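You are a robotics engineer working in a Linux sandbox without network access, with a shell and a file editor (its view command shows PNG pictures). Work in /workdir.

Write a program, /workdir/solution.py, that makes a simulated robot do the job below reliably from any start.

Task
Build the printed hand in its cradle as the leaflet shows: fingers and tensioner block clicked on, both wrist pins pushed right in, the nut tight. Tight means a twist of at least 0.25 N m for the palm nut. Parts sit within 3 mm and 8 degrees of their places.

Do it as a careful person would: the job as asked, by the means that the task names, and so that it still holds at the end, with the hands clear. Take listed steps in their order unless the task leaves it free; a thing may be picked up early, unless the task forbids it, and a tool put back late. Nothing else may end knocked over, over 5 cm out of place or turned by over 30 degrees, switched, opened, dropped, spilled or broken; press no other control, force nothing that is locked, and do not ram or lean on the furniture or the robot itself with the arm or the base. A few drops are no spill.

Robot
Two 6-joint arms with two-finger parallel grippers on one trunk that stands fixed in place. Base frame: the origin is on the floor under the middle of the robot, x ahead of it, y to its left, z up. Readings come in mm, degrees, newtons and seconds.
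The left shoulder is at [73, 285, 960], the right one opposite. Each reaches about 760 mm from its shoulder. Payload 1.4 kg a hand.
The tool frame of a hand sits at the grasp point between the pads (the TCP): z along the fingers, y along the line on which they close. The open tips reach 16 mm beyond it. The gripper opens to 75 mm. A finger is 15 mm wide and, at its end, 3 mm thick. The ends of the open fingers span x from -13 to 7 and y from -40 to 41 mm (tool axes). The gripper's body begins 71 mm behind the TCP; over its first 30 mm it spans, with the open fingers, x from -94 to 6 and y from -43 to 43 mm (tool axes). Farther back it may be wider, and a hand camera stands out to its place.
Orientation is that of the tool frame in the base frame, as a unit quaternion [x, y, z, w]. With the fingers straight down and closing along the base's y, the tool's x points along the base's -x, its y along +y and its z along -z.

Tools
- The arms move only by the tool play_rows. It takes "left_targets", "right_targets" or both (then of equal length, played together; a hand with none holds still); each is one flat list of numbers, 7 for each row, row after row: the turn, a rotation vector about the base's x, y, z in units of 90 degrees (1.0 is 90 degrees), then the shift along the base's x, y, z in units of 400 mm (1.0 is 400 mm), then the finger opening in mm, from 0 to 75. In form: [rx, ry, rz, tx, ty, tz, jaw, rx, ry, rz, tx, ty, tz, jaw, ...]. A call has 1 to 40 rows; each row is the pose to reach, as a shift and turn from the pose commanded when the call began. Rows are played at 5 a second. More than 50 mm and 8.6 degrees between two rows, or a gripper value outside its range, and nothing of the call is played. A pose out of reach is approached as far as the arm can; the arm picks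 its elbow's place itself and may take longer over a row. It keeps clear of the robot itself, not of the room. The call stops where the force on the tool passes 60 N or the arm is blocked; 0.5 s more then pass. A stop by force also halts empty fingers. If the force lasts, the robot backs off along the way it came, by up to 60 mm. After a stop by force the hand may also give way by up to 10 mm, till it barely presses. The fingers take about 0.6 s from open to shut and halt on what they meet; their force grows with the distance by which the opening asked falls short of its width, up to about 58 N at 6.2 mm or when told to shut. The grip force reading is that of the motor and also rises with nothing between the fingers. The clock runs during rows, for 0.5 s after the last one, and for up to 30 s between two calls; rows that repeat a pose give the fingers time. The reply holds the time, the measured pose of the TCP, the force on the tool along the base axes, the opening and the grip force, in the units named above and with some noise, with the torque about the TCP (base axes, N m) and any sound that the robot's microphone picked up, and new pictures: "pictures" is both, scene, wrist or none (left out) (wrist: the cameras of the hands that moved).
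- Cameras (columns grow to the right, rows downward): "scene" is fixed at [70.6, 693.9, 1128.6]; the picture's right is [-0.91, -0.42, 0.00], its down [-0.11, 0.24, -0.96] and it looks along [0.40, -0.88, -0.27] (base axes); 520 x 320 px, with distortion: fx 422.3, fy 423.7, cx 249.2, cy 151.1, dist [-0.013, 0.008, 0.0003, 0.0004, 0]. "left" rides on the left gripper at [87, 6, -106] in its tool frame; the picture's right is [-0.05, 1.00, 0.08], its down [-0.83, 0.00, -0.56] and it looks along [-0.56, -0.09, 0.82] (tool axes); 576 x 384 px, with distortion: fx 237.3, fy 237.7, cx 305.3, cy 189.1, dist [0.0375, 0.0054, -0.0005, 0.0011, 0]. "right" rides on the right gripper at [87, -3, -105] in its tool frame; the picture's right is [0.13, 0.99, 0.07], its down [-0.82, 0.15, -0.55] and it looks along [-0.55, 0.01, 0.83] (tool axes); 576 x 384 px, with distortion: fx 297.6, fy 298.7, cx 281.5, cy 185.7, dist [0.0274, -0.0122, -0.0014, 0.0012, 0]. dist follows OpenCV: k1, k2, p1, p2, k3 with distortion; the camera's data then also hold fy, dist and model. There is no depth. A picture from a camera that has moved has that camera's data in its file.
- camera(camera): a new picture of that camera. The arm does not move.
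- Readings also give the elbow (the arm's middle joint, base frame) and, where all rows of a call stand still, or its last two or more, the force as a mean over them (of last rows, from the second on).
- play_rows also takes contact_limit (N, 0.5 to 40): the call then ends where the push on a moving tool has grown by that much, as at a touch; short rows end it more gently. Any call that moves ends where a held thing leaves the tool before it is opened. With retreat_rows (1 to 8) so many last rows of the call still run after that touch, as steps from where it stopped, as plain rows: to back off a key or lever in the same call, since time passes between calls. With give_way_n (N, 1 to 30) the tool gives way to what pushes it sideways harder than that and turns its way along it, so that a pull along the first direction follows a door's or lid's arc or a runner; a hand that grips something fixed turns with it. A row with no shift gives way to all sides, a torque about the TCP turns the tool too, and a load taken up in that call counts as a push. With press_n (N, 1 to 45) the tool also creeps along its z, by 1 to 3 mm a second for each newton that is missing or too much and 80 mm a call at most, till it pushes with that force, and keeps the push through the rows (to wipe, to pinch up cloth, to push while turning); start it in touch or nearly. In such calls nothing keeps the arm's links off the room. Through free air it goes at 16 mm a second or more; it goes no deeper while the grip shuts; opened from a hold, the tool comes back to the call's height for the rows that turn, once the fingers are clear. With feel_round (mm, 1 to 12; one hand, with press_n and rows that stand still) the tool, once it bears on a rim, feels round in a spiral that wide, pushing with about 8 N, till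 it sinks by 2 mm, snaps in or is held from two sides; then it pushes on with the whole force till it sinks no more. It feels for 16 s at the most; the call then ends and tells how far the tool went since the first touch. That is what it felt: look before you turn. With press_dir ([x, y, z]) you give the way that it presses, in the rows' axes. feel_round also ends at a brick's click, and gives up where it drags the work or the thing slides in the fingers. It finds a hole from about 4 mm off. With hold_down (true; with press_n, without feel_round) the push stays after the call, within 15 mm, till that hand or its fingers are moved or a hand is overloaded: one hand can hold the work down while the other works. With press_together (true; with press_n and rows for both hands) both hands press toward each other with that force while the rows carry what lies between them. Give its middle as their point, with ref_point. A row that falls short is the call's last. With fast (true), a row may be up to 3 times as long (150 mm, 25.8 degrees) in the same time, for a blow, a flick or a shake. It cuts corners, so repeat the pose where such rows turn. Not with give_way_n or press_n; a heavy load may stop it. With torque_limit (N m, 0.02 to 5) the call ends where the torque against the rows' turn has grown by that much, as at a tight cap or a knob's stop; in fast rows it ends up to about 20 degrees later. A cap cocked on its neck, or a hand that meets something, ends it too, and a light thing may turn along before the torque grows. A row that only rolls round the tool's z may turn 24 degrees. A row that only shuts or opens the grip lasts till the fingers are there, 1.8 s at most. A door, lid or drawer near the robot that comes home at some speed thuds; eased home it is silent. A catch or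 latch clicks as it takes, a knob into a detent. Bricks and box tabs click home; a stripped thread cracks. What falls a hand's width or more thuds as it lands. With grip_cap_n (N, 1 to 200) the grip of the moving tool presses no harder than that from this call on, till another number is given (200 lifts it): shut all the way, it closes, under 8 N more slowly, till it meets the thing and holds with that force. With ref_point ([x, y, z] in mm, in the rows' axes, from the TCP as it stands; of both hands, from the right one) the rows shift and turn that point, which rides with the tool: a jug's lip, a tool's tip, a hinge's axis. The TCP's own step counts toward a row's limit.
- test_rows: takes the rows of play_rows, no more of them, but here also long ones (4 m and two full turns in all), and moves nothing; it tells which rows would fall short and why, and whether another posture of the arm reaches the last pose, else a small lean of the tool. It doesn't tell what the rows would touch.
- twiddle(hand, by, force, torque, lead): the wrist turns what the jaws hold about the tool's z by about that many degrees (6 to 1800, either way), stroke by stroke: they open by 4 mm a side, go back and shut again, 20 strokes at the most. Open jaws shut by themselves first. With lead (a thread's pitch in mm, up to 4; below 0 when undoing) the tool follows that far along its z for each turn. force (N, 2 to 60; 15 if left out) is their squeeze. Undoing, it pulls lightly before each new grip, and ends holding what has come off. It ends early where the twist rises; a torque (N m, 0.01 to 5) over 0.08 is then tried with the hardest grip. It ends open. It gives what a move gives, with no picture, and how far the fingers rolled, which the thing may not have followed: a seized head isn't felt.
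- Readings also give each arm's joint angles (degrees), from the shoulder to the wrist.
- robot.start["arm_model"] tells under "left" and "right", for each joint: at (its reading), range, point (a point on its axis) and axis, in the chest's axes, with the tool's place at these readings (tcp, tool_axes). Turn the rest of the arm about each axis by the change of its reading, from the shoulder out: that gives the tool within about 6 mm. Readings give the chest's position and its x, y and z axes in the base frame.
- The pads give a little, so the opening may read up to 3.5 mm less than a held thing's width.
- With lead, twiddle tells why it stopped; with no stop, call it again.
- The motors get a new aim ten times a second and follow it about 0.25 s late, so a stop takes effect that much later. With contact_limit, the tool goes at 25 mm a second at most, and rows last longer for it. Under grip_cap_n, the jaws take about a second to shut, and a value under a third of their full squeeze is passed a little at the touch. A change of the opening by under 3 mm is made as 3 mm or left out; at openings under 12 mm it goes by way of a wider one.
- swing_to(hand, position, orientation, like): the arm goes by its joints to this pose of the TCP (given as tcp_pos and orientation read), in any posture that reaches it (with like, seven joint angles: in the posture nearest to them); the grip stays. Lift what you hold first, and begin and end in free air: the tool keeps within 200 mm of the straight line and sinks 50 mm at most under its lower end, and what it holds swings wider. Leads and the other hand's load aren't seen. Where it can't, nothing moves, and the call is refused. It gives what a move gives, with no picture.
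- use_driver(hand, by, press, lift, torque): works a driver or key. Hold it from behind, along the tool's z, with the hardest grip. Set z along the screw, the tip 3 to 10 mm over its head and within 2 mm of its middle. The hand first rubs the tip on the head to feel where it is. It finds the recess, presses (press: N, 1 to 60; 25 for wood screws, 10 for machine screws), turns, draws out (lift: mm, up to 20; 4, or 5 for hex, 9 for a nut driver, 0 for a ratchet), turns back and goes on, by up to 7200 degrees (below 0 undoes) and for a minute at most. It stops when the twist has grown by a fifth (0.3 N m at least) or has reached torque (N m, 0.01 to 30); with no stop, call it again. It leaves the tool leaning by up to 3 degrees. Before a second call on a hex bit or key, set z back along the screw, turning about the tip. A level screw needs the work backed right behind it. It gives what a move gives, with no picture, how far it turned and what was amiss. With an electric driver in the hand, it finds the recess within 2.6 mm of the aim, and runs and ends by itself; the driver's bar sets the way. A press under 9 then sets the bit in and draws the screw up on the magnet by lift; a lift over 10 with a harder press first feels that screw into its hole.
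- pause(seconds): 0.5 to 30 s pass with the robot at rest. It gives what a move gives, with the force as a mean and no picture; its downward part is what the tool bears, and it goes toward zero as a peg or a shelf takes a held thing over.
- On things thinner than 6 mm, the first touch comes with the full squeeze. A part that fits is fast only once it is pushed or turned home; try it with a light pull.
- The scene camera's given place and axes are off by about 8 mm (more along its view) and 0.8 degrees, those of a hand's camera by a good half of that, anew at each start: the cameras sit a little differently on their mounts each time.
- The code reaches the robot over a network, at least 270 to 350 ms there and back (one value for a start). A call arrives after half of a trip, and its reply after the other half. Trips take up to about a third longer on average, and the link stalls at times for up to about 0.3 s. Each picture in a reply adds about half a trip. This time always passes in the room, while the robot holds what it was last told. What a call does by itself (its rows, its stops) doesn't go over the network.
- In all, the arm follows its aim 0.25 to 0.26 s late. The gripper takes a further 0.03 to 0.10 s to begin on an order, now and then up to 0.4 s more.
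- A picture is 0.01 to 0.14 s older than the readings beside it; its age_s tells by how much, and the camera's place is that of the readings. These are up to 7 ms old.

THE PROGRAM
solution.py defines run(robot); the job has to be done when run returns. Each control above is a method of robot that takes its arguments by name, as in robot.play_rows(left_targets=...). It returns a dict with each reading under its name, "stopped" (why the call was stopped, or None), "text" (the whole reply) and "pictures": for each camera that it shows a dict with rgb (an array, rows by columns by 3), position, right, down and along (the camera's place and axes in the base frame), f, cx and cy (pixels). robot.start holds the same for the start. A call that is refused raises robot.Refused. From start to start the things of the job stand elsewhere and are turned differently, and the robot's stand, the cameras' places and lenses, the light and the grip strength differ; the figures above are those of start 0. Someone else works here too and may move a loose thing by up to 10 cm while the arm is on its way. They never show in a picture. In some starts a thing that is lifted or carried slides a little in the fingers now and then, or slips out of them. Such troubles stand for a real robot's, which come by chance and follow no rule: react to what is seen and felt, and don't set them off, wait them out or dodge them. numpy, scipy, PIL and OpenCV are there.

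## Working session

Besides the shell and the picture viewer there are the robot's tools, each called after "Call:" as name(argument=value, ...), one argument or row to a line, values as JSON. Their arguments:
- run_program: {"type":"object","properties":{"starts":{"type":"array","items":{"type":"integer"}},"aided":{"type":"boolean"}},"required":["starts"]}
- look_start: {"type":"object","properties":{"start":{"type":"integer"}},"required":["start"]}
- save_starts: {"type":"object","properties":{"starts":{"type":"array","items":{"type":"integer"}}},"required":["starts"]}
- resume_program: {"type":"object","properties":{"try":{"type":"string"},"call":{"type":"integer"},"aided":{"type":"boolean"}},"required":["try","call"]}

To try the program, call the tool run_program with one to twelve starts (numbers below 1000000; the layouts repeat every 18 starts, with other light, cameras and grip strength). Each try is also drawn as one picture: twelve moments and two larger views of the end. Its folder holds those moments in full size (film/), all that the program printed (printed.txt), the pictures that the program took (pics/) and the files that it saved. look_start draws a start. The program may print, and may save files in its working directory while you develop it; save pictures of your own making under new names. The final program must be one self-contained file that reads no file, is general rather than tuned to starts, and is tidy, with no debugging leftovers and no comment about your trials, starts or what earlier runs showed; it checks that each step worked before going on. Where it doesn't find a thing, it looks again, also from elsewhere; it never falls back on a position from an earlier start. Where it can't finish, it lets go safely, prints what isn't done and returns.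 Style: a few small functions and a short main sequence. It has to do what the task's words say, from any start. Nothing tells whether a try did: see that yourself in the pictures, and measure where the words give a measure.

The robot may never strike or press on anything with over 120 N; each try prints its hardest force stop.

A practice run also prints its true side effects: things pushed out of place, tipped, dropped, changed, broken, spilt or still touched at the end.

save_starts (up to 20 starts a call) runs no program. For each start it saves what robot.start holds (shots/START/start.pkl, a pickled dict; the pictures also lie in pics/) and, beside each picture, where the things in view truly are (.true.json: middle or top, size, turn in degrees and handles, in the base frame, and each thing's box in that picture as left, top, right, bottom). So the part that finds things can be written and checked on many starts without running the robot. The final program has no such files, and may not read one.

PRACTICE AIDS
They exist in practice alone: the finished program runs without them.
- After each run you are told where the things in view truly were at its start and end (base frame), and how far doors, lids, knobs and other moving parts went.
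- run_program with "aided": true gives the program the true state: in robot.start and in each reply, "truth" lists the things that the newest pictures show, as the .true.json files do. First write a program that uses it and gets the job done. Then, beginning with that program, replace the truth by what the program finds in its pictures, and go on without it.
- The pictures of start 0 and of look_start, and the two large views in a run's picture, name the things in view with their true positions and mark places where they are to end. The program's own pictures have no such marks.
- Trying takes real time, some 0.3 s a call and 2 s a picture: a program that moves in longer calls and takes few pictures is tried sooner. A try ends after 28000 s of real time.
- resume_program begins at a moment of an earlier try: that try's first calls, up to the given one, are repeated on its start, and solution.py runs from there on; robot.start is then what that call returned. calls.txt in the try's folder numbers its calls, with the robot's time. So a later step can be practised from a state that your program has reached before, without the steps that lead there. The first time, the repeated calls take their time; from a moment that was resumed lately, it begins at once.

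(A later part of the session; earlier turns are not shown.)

```bash
cd /workdir && ls v | head -50 | tr '\n' ' '; grep -E "LOWER (first|second)|RESULT (first|second)" runs/020_start{33,34,29}/log.txt | cut -c1-110;  grep -A4 "PLAN second" runs/020_start29/log.txt | head -5 | cut -c1-120; grep -o '"name": "wrist pin"[^}]*' shots/16/pics/*scene.true.json | head -1
```

```text
a.png all_left.png all_right.png all_scene.png b.png c.png d19.png d25.png m.png o18.png o19.png o20.png o25.png o29.png o30.png runs/020_start33/log.txt:  #594 LOWER first wrist pin [0.6 1.2 -0.3 -1.1 0.7 -0.6] base [-0.0 -0.0 1.0 0.1 -0.
runs/020_start33/log.txt:  #599 RESULT first wrist pin e=0.59 c=0.49 lat 1.1 ray 0.6 rot 2.0 [-0.0 0.1 0.5 -0.
runs/020_start33/log.txt:  #700 LOWER second wrist pin [-0.6 -1.4 1.1 -1.1 -0.9 -0.9] base [0.3 -0.6 -0.8 0.9 
runs/020_start33/log.txt:  #705 RESULT second wrist pin e=0.56 c=0.66 lat 0.7 ray 0.3 rot 1.6 [0.0 -0.0 0.8 -1
runs/020_start34/log.txt:  #307 LOWER first wrist pin [-0.1 1.4 -1.2 -2.4 0.8 2.4] base [1.0 0.3 1.6 0.0 0.8 -
runs/020_start34/log.txt:  #312 RESULT first wrist pin e=0.52 c=0.52 lat 1.8 ray -1.6 rot 1.8 [0.0 -0.0 -0.0 -
runs/020_start34/log.txt:  #398 LOWER second wrist pin [-0.2 -2.1 1.1 -1.6 -0.2 2.0] base [-0.6 -0.4 -0.7 0.2 
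runs/020_start34/log.txt:  #403 RESULT second wrist pin e=0.64 c=0.84 lat 2.1 ray -1.0 rot 4.2 [-0.0 -0.1 -1.6
runs/020_start29/log.txt:  #215 LOWER first wrist pin [1.3 -0.8 -0.1 0.2 -1.0 1.4] base [0.2 -0.5 -0.1 0.3 -0.
runs/020_start29/log.txt:  #220 RESULT first wrist pin e=0.47 c=0.53 lat 1.2 ray 2.2 rot 3.3 [0.0 -0.0 1.1 -1.
runs/020_start29/log.txt:  #317 LOWER second wrist pin [-0.8 -1.1 -0.1 -0.2 0.2 1.3] base [-0.5 -0.8 0.1 0.5 -
runs/020_start29/log.txt:  #322 RESULT second wrist pin e=0.55 c=0.52 lat 1.8 ray 1.2 rot 3.2 [-0.0 -0.0 -0.3 
#265 t=69 PLAN second wrist pin at [591 40 744 164 0] right cost 59 w 26 lean 42  relay [448 -2 744 45 0]
  #271 confirm True e=0.51 c=0.81 lat 0.1 ray -1.0 rot 1.5 | true [-1.8 0.1 0.3] 164 90
  #275 confirm True e=0.58 c=0.88 lat 0.1 ray -1.7 rot 2.6 | true [-1.8 0.9 0.3] 163 90
  #282 hold w=25.5 e=0.66 c=0.79 lat 0.3 ray 1.7 rot 2.8 [0.4 0.6 1.0 -0.6 0.2 0.0] | true [-1.4 1.0 -0.7] -1 91
  #285 hold w=25.5 e=0.73 c=0.95 lat 0.2 ray 0.8 rot 1.4 [0.6 0.2 1.3 -0.6 0.2 0.0] | true [-1.6 1.2 -0.7] -67 90
"name": "wrist pin", "centre": [557.0, -169.0, 740.0], "size": [17.0, 20.0, 28.0], "yaw": -98.0, "tilt": 90, "foot_top_z": [732.0, 749.0]
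```

```bash
cd /workdir && python3 dev/pics.py 020_start33 594 599 603 622 020_start29 215 220 224 245 -c 4 -s 2.5 --crop 200 90 380 230; python3 dev/pics.py 019_start18 610 -s 2 -o v/b.png --crop 0 0 330 384; ls runs/014_start18/ runs/014_start18/pics | head; cat dev/x_leaf.py | head -20
```

```text
8 (700, 1800, 3)
1 (768, 660, 3)
runs/014_start18/:
calls.txt
film
film.png
log.pkl
log.txt
pics
printed.txt
solution.py


def run(robot):
    b = Builder(robot); b.take_stock(); w = b.world
    L = w.things[-1].pose() @ pose((0, 29.3, 0))
    n = 0
    for y in (150, 50, -50, -150):
        for h in (90, 220):
            C = L @ at(-150, y, h); C[:3, :3] = L[:3, :3] @ np.array([[0, 0, 1], [-1, 0, 0], [0, -1, 0]])
            best = None
            for arm in b.arms:
                for pitch in (0, 10, 20, 30, 40):
                    T = L @ at(0, y, h) @ pose((0, pitch, 0)) @ inv(L @ at(0, y, h)) @ C @ inv(arm.bracket.pose())
                    c = arm.strain(T) + pitch / 5 + 3 * (arm.side == 'left')
                    if T[2, 3] > w.level + 70 and (best is None or c < best[0]): best = (c, arm, T)
            if best and best[0] < 1e9:
                _, arm, T = best
                b.make_way(arm); arm.travel(T); v = arm.photograph()
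                cv2.imwrite(f'leaf{n}.png', v.rgb[..., ::-1]); n += 1
                pickle.dump((v.rgb, v.K, v.camera(), L), open(f'leaf{n}.p', 'wb'))
```

View /workdir/v/a.png

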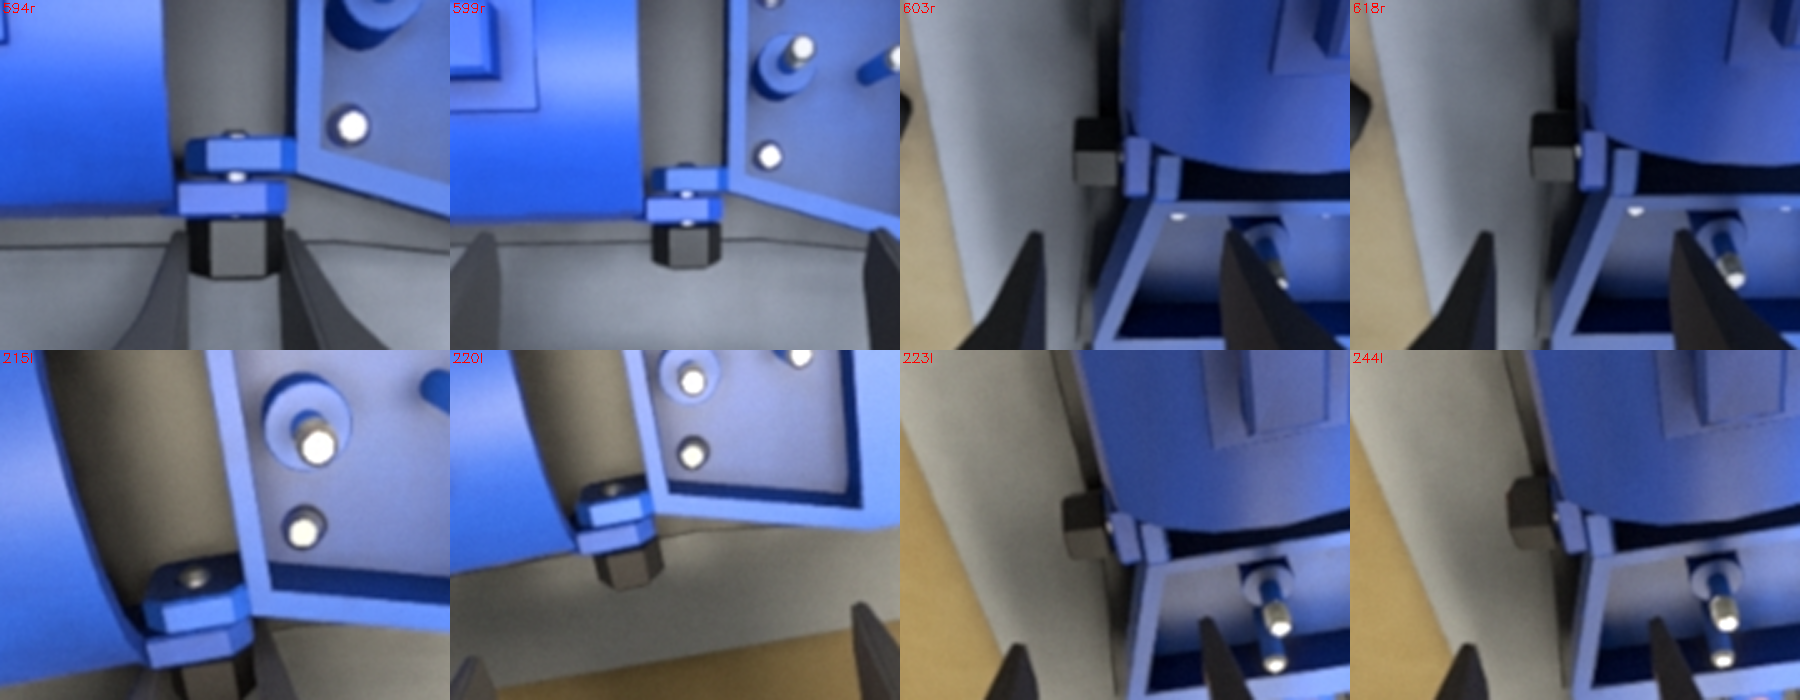

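```bash
cd /workdir; for s in 19 27 28 31 33 34 35 29; do echo -n "$s: "; grep "LOWER cuff" runs/020_start$s/log.txt | head -7 | sed 's/.*cuff//; s/base.*//' | tr -d '\n'; echo; done; sed -n '/PLAN cuff/,/PLAN first/p' runs/020_start31/log.txt | cut -c1-135 | head -12; sed -n 2,8p runs/020_start21/log.txt | cut -c1-130; grep -m1 -A6 "PLAN tens" runs/020_start19/log.txt | cut -c1-130
```

```text
19:  [-0.0 -0.5 0.3 0.3 -0.2 23.9]  [-0.2 0.2 -0.1 -1.1 -1.0 23.3]  [-0.8 1.6 -0.6 -3.5 1.4 4.4]  [0.1 0.3 0.7 0.2 -0.1 -2.0] 
27:  [0.5 -0.5 0.3 1.3 -1.0 21.6]  [-0.0 -1.4 -0.7 1.0 -1.2 14.0]  [-0.5 -0.3 -0.1 -2.8 0.6 0.6]  [0.5 0.8 0.1 -9.1 0.6 9.0]  [-0.3 -0.4 -0.3 0.7 0.1 -0.2] 
28:  [0.0 0.2 -0.5 -3.5 -1.7 20.7]  [0.5 0.2 0.3 -2.3 2.0 2.7]  [0.1 0.3 -0.3 -3.4 2.3 3.0]  [0.1 -0.2 -0.5 -1.2 1.9 3.2] 
31:  [0.4 -1.7 -0.6 9.4 -1.5 16.1]  [0.1 0.9 -0.8 -7.6 2.1 12.0]  [-0.0 1.3 -1.1 -9.0 2.6 11.8]  [-0.1 -0.1 -1.1 -1.6 1.9 0.6] 
33:  [-0.1 -0.2 -0.1 -0.9 -1.0 25.3]  [1.6 -0.5 0.3 -1.3 2.4 4.5]  [0.8 0.1 -0.0 -3.3 2.6 4.2]  [0.8 -0.4 0.1 -1.6 2.5 5.0]  [1.0 0.0 -0.1 -1.7 2.5 4.1]  [0.3 1.1 -0.2 -5.1 2.0 10.7]  [-1.7 0.8 0.4 -1.6 -5.0 23.0] 
34:  [-0.3 -1.7 -0.2 5.9 0.0 24.0]  [-0.1 -0.6 0.2 2.3 0.1 23.3]  [-0.6 1.5 -0.4 -5.0 0.8 -0.6]  [0.6 -1.0 0.1 4.8 -1.6 17.5]  [0.1 -0.5 0.1 2.1 -0.7 18.0]  [-0.6 -0.3 0.4 1.6 0.2 -3.6] 
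35:  [-0.6 -0.0 0.2 -1.6 -4.1 6.7]  [-1.2 0.7 -0.2 -7.3 -3.1 11.1]  [-1.1 -2.2 -0.2 9.1 -2.1 19.3]  [-1.3 0.5 0.5 -2.1 -0.8 -3.6] 
29:  [0.6 -0.4 0.7 3.2 -0.3 1.4]  [0.2 -0.2 1.1 0.4 -2.0 1.2] 
#67 t=61 PLAN cuff at [524 47 743 2 1] right cost 12 w 14 lean 30  
  #69 confirm True e=0.67 c=0.80 lat 2.2 ray 1.8 rot 0.7 | true [-1.2 1.6 0.0] -88 0
  #72 confirm True e=0.53 c=0.75 lat 0.1 ray -0.3 rot 0.4 | true [-1.1 1.7 0.1] -88 0
  #77 hold w=13.1 e=0.51 c=0.68 lat 1.0 ray -1.7 rot 0.6 [0.5 0.1 -0.2 1.1 -0.1 -0.3] | true [-0.7 1.3 -0.8] -88 1
  #79 hold w=13.1 e=0.50 c=0.66 lat 0.9 ray 1.3 rot 0.9 [-0.3 -0.3 -0.4 1.2 0.2 0.1] | true [-0.4 0.0 0.6] -89 0
  #84 hold w=13.1 e=0.50 c=0.73 lat 5.2 ray 4.0 rot 1.2 [0.2 0.5 -1.2 3.4 0.6 5.4] | true [-0.8 -0.6 6.7] -90 0
  #92 hold w=12.9 e=0.53 c=0.72 lat 0.2 ray 1.1 rot 0.8 [0.1 0.6 -0.8 3.2 0.5 6.1] | true [-0.9 -0.1 6.6] -90 2
  #92 LOWER cuff [0.4 -1.7 -0.6 9.4 -1.5 16.1] base [0.0 0.0 0.0 0.0 -0.0 0.0]
  #94 hold w=12.9 e=0.50 c=0.72 lat 0.6 ray 1.5 rot 1.0 [-0.2 -0.2 -0.2 2.9 0.4 6.4] | true [-1.8 -0.3 7.3] -90 2
  #96 hold w=12.9 e=0.61 c=0.74 lat 4.4 ray 4.6 rot 1.6 [0.9 -1.4 -0.3 -1.9 0.8 8.1] | true [-7.9 0.1 6.0] -89 0
  #109 hold w=12.9 e=0.62 c=0.75 lat 0.4 ray 1.6 rot 0.9 [0.5 -1.7 -0.3 -1.9 0.7 8.8] | true [-7.3 -0.1 7.0] -89 1
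  #109 LOWER cuff [0.1 0.9 -0.8 -7.6 2.1 12.0] base [-0.0 -0.3 0.9 1.6 -0.3 0.4]
#41 t=55 PLAN palm at [215 -127 733 17 0] right cost 6 w 13 lean -6  
  #44 confirm True e=0.58 c=0.69 lat 0.1 ray -0.9 rot 1.3 | true [-0.0 -0.4 -1.9] -73 0
  #47 find palm 1v 0.19 NOT FOUND 
  #66 find palm 8v 0.48 [215 -126 734 17 0] 
  #66 confirm False e=0.08 c=0.07 lat 0.1 ray 0.1 rot 3.5 
#66 t=57 PLAN palm at [215 -126 734 17 0] right cost 6 w 13 lean -6  
  #69 confirm True e=0.58 c=0.73 lat 0.6 ray -0.8 rot 1.0 | true [0.0 0.0 -1.9] -73 0
#376 t=77 PLAN tensioner block at [218 -3 743 168 1] right cost 4 w 24 lean -1  
  #378 confirm True e=0.68 c=0.72 lat 0.4 ray -1.7 rot 0.9 
  #382 find tensioner block 1v 0.38 NOT FOUND 
  #401 find tensioner block 8v 0.48 [217 -3 743 168 0] 
  #401 confirm False unseen 
#401 t=80 PLAN tensioner block at [217 -3 743 168 0] right cost 4 w 24 lean -0  
  #404 confirm True e=0.64 c=0.69 lat 1.2 ray -0.5 rot 0.9 
```

```bash
cd /workdir && wc -l src/* && cat src/70_task.py
```

```text
  194 src/10_geometry.py
  113 src/20_shapes.py
  106 src/30_picture.py
  228 src/40_arm.py
  318 src/50_world.py
  242 src/60_plan.py
  336 src/70_task.py
 1537 total
# ---------------------------------------------------------------- the job

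# Where the fingers go for pictures of the table: bearing, distance and height from an arm's foot, roll and lean.
FIRST_LOOK = [(bearing, 390, -25, -90, 0) for bearing in (70, 45, 20, -5, -30)] + [
    (-45, 360, 0, 0, 15), (-20, 280, 0, 0, 0), (10, 380, 0, 0, 20), (60, 300, 0, 0, 2)]
SECOND_LOOK = [(60, 440, -60, 0, 15), (40, 560, -60, 0, 30), (10, 500, -60, -45, 15), (-10, 500, -60, 0, 30),
               (-30, 380, -60, -45, 15), (0, 260, -60, -45, 0), (30, 380, -60, 90, 0), (60, 500, -60, 90, 15)]
NUDGES = [(-0.5, 0), (-0.5, 0), (-1.2, 1.2), (-1.2, -1.2), (1, -1.2), (1, 1.2)]
SNUG, TIGHT = 0.33, 0.45  # N m as read, with the joints' friction; the nut has to withstand the one thrice or the other once


class Builder:
    def __init__(self, robot):
        self.cradle = Thing('cradle', 'grey', cradle_solids(), 2.5)
        self.parts, self.grasp = kit(self.cradle), None
        self.world = World([self.cradle, *self.parts])
        self.arms = [Arm(robot, side, self.world.estimate) for side in ('left', 'right')]
        for self.arm in self.arms:
            self.arm.find_camera(robot.start['pictures'][self.arm.side])

    def use(self, arm):
        """Hands the work to an arm; the other one makes way."""
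        if arm is not self.arm:
            self.arm.park()
            self.arm = arm
            arm.steady()

    # Looking

    def survey(self, arm, stations):
        """Pictures of an arm's side of the table."""
        self.use(arm)
        views, sign, arm.jaw = [], np.sign(arm.foot.base[1, 3]), 75
        for bearing, distance, height, roll, lean in stations:
            T = at(yaw=sign * bearing) @ pose((0, 180 - lean, 0), (distance, 0, height)) @ at(yaw=-sign * roll)
            arm.travel(arm.real(inverse(T)))
            views.append(arm.photograph())
        return views

    def take_stock(self):
        """Finds the cradle, the leaflet behind it, and the parts."""
        world = self.world
        views = [view for arm in self.arms for view in self.survey(arm, FIRST_LOOK)]
        world.calibrate(views, [part for part in self.parts if part.colour in FINGERS or part.name == 'cuff'])
        if not world.find_fixture(self.cradle, views, at(440, -50, world.level), (150, 450, 36)):
            raise Trouble('the cradle was not found')
        leaflet = Thing('leaflet', 'white', [(prism([(0, 0), (155, 277), (155, 0)], -218, 218, 1) / world.scale, 'own')], 6)
        world.find_fixture(leaflet, views, at(z=world.level - self.cradle.pose()[2, 3]) @ self.cradle.pose() @ at(230),
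                           (64, 120, 12), False)
        world.things.append(leaflet)
        for part in self.parts:
            part.frame = None
        if not self.find_missing(views):
            self.search([(arm, SECOND_LOOK) for arm in self.arms[::-1]])

    def find_missing(self, views):
        """Looks for the parts whose places are not known, those of plain colours last. Tells whether all were found."""
        return all([part.frame or self.world.find(part, views, self.cradle.pose() @ at(85), (315, 660), part.likely_rests())
                    for part in sorted(self.parts, key=lambda part: (part.least_score, 'orange' in part.name, 'tip' not in part.name))])

    def search(self, rounds):
        return any(self.find_missing(self.survey(arm, stations)) for arm, stations in rounds)

    def locate(self, part, spot):
        """Looks for a part all over the table, first on the side of the given spot."""
        arms = sorted(self.arms, key=lambda arm: norm(arm.foot.base[:3, 3] - spot))
        self.search([(arm, stations) for arm in arms for stations in (SECOND_LOOK, FIRST_LOOK)])
        if not part.frame:
            raise Trouble('it was not found')

    def look(self, skip=None):
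        """Takes a picture and learns from the things in it that lie where they were."""
        world, view = self.world, self.arm.photograph()
        for thing in [self.cradle, *self.parts]:
            if thing.frame and thing is not skip:
                sighting = world.track(view, thing, 3 + 9 * view.stretch, 0.1 if thing.shape.radius > 60 else 0.4, FIRM)
                if sighting and sighting.edges > 0.3:
                    world.accept(sighting)
        world.estimate.solve()
        return view

    def doubt_hand(self):
        """The parts that don't click have some play, so a touch may have moved them."""
        for part in self.parts:
            if part.mounted and not part.clicks:
                self.world.put(part, self.seat(part), part.base, IN_PLACE)

    def confirm(self, part):
        """Looks at a loose part from nearby. Tells whether it lies as was thought; if not, finds it anew."""
        world, middle = self.world, self.world.middle(part)
        view = self.look(part)
        sighting = world.track(view, part, 7 + 5 * view.stretch, 0.2, FIRM)
        if sighting and sighting.edges > 0.38 and sighting.colours > 0.1:
            world.put(part, part.pose(), world.table, ON_TABLE)
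            world.accept(sighting)
            world.estimate.solve()
            return True
        if not world.find(part, [view], at(*middle), (130 + part.shape.radius,) * 2, part.likely_rests()):
            self.locate(part, middle)
        return False

    def inspect_hold(self, part, anew=False):
        """Sees how the part sits in the fingers, and returns the tool's pose in the part's frame."""
        world, view = self.world, self.look(part)
        if self.arm.opening < self.grasp.width / 2:
            raise Trouble('it is not in the hand')
        sighting = world.track(view, part, 6, 0.1, FIRM)
        if sighting and sighting.edges > 0.3:
            slipped = not near(sighting.pose, world.seen_from(view, part.pose()), 6, 6)
            if slipped or anew:
                world.put(part, part.pose(), Hand(self.arm), SLIPPED if slipped else GRIPPED, PAD)
            world.accept(sighting)
            world.estimate.solve()
        return inv(part.frame.local())

    def seat(self, part):
        """Where a part belongs, turned the way that is nearest to how it is now."""
        return min((part.base.pose() @ self.world.rescaled(place) for place in part.places),
                   key=lambda T: norm((T - part.pose())[:3, :3]))

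    # Carrying

    def approach(self, part, grasp):
        """Brings the open jaws round a part. Tells whether it was still there."""
        self.use(grasp.arm)
        arm, arm.jaw, T = grasp.arm, 75, tool_pose(grasp, part.pose())
        arm.travel(at(z=10) @ T @ at(*moved(inv(T), self.world.middle(part))[:2] - (8, 0), -55 - 0.4 * part.shape.radius))
        if not self.confirm(part):
            return False
        arm.grip(grasp.opening)
        arm.settle(at(z=19) @ tool_pose(grasp, part.pose()), 4)
        if not self.confirm(part):
            return False
        arm.settle(at(z=17) @ tool_pose(grasp, part.pose()), (2, 2, 5))
        part.touched = True
        arm.settle(tool_pose(grasp, part.pose()), 1.3)
        return True

    def lift(self, part, grasp):
        arm = self.arm
        held = inv(arm.tool()) @ part.pose() @ grasp.hold
        held = pose(twist(held)[:3] * Y, moved(held, PAD) * (1, 0, 1)) @ at(*-PAD) @ inv(grasp.hold)
        arm.grip(0)
        if abs(arm.opening + 1.5 - grasp.width) > 4:
            raise Trouble('the grip missed')
        self.grasp = grasp
        self.world.put(part, Hand(arm).pose() @ held, Hand(arm), GRIPPED, PAD)
        arm.rise(50)
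        self.inspect_hold(part)

    def set_down(self, part, T):
        arm = self.arm
        arm.travel(at(z=50) @ T @ inv(part.frame.local()))
        hold = self.inspect_hold(part, True)
        arm.settle(at(z=5) @ T @ hold, 2.5)
        arm.press(T @ hold)
        self.world.put(part, T, self.world.table, ON_TABLE)
        self.let_go(self.grasp.width + 12)

    def let_go(self, opening, height=50):
        self.grasp = None
        self.arm.grip(opening)
        self.arm.rise(height)

    def fetch(self, part):
        """Gets a part into a hand that can mount it, setting it down on the way where another grasp is needed."""
        for _ in range(8):
            if not part.frame:
                self.locate(part, self.cradle.pose()[:3, 3])
            grasp, relay = plan(self.world, self.arms, part, self.cradle)
            if self.approach(part, grasp):
                self.lift(part, grasp)
                if relay is None:
                    return
                self.set_down(part, relay)
        raise Trouble('it could not be taken')

    def recover(self, part):
        """After a mishap: lifts the hand clear, lays down what it still holds, or sees where a lost part went."""
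        arm, world = self.arm, self.world
        if not self.grasp:
            return self.let_go(arm.opening + 8)
        spot = arm.tool()[:3, 3]
        arm.rise(np.clip(world.level + 110 - spot[2], 5, 60))
        if arm.opening > 2:
            return self.set_down(part, plan_rest(world, arm, part, self.cradle))
        self.grasp = part.frame = None
        arm.grip(75)
        world.find(part, [self.look()], at(*spot), (150, 150), part.rests)

    # Joining

    def lower(self, part, hold, start):
        """Brings a held part towards its place till it bears lightly on something. Returns how far off it is."""
        arm, way, seat = self.arm, part.base.pose()[:3, :3] @ unit(part.entry), self.seat(part)
        for depth in np.linspace(start, 0, int(start / 4) + 2)[1:]:
            arm.press(at(*way * depth) @ seat @ hold, rows=1)
            if (arm.tool() - seat @ hold)[:3, 3] @ way > depth + 4:
                break
        arm.press(at(*way * depth) @ seat @ hold, -4 * way, PAD)
        self.doubt_hand()
        self.inspect_hold(part)
        return (part.pose() - self.seat(part))[:3, 3]

    def insert(self, part):
        arm, arm.sounds = self.arm, ''
        way, start = part.base.pose()[:3, :3] @ unit(part.entry), norm(part.entry) * self.world.scale + 3
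        for nudge in NUDGES:
            hold = at(*nudge) @ self.inspect_hold(part, True)
            arm.settle(at(*way * (start + 2)) @ self.seat(part) @ hold, 2)
            self.doubt_hand()
            hold = at(*nudge) @ self.inspect_hold(part)
            arm.settle(at(*way * start) @ self.seat(part) @ hold, 0.7 + 1.3 * abs(way))
            off = self.lower(part, hold, start)
            if 'snap' in arm.sounds or off @ way < (4.5 if part.clicks else 3.5) and norm(np.cross(off, way)) < 2.7:
                return
            arm.press(at(*way * (start - off @ way)) @ arm.tool())
        raise Trouble('it did not go in')

    def mount(self, part):
        arm, world = self.arm, self.world
        poses = [part.base.pose() @ world.rescaled(at(*part.entry * 1.3) @ place) @ inv(part.frame.local()) for place in part.places]
        arm.travel(at(z=45) @ min(poses, key=lambda T: arm.strain(T) + abs(arm.joints(T)[5]) / 100))
        self.insert(part)
        if part.clicks and part.entry[2]:
            arm.snap_in(arm.tool(), [world.middle(part)])
        else:
            arm.press(arm.tool())
        part.mounted = True
        world.put(part, self.seat(part), part.base, IN_PLACE)
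        self.let_go(self.grasp.width + 6)
        arm.grip(75)
        self.doubt_hand()
        self.look()

    def bridge(self, part):
        """Clicks a finger part on with one fingertip while the other keeps the palm from tipping."""
        world, palm = self.world, self.parts[0]
        spot = self.seat(part) @ world.rescaled(at(part.shape.middle[0], 0, 18))
        arm, T, anchor = plan_bridge(world, self.arms, palm, spot, ON_PALM + ON_LINKS * (part.base is not palm))
        self.use(arm)
        arm.grip(norm(anchor - spot[:3, 3]) - 2.7)
        arm.travel(at(z=35) @ T)
        before, arm.sounds = self.seat(part), ''
        self.doubt_hand()
        self.look()
        change = self.seat(part) @ inv(before)
        arm.settle(at(z=8) @ change @ T, (1, 1, 3))
        arm.snap_in(change @ T, moved(change, spot[:3, 3] + np.outer((0.4, 0.15, -0.1), anchor - spot[:3, 3])))
        arm.rise(40)

    def squeeze(self, pin):
        """Pinches a wrist pin's head and the palm's lug together."""
        arm, scale = self.arm, self.world.scale
        ends = scale * (pin.places[0][:3, 3] + [(-5, -1, 4.2), (-5, 1, 4.2)])
        grip = min((straddling(*ends, lean) for lean in range(10, 27, 4)), key=lambda T: arm.strain(pin.base.pose() @ T))
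        arm.grip(24.3 * scale + 12)
        arm.travel(at(z=45) @ pin.base.pose() @ grip)
        self.look()
        arm.settle(at(z=12) @ pin.base.pose() @ grip, (1, 1, 3))
        arm.settle(pin.base.pose() @ grip, 1)
        for force in (10, 20, 30, 40, 200):
            arm.grip(0, force)
        self.let_go(arm.opening + 8)

    def wind(self, centre, width):
        """One stroke on the nut, in short steps once it resists. Returns the most torque that it withstood."""
        arm, arm.jaw, poses = self.arm, width + 12, plan_stroke(self.arm, centre)
        arm.follow([arm.joints(at(z=16) @ poses[0])])
        arm.settle(at(z=13) @ poses[0], (1.5, 1.5, 4))
        arm.settle(poses[0], 1.2)
        arm.grip(0)
        torques, count = [0], 2
        while len(poses) and arm.opening > width - 5 and np.mean(torques[-2:]) < TIGHT:
            batch, poses = np.split(poses, [count])
            if arm.turn(batch, max(torques[-1] - 0.06, 0)) or not near(arm.tool(), batch[-1], 7, 20):
                break
            torques.append(arm.torque[2])
            count = 7 if torques[-1] < 0.14 else 2
        arm.press(arm.tool())
        self.let_go(width + 12, 16)
        return np.convolve(torques, (0.5, 0.5)).max()

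    def screw(self, nut):
        """Runs the nut down its stud. Tells whether it got tight."""
        world, torques = self.world, []
        for _ in range(36):
            torques.append(self.wind(self.seat(nut) @ at(z=7), 24.8 * world.scale))
            self.doubt_hand()
            world.put(nut, self.seat(nut), nut.base, (0.3, 0.3, 30, 0.3, 0.3, 3))
            self.look()
            nut.places = [at(2.2, 0, np.clip((inv(nut.base.pose()) @ nut.pose())[2, 3] / world.scale, 30, 38))]
            if torques[-1] >= TIGHT or sum(torque > SNUG for torque in torques) > 2:
                return True
        return False

    def fasten(self, part):
        """Makes a part fast where the leaflet asks for that. Tells whether it is."""
        if part.name == 'nut':
            return self.screw(part)
        for _ in range(2):
            if 'snap' not in self.arm.sounds and part.colour in FINGERS:
                self.bridge(part)
            elif 'snap' not in self.arm.sounds and 'pin' in part.name.split():
                self.squeeze(part)
        return not part.clicks or 'snap' in self.arm.sounds

    def add(self, part):
        """Takes a part from wherever it lies and joins it to the hand, starting afresh after a mishap."""
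        for attempt in range(5):
            try:
                if attempt:
                    self.recover(part)
                if not part.mounted:
                    self.fetch(part)
                    self.mount(part)
                return self.fasten(part)
            except Trouble as trouble:
                print(f'{part.name}: {trouble}')
        with contextlib.suppress(Trouble):
            self.recover(part)
        return False


def run(robot):
    builder = Builder(robot)
    builder.take_stock()
    for part in builder.parts:
        if part.base is not builder.cradle and not part.base.mounted:
            continue
        if ONLY and not any(word in part.name for word in ONLY):
            continue
        if not builder.add(part):
            print('NOT DONE', part.name)
    for arm in builder.arms:
        arm.park()
```

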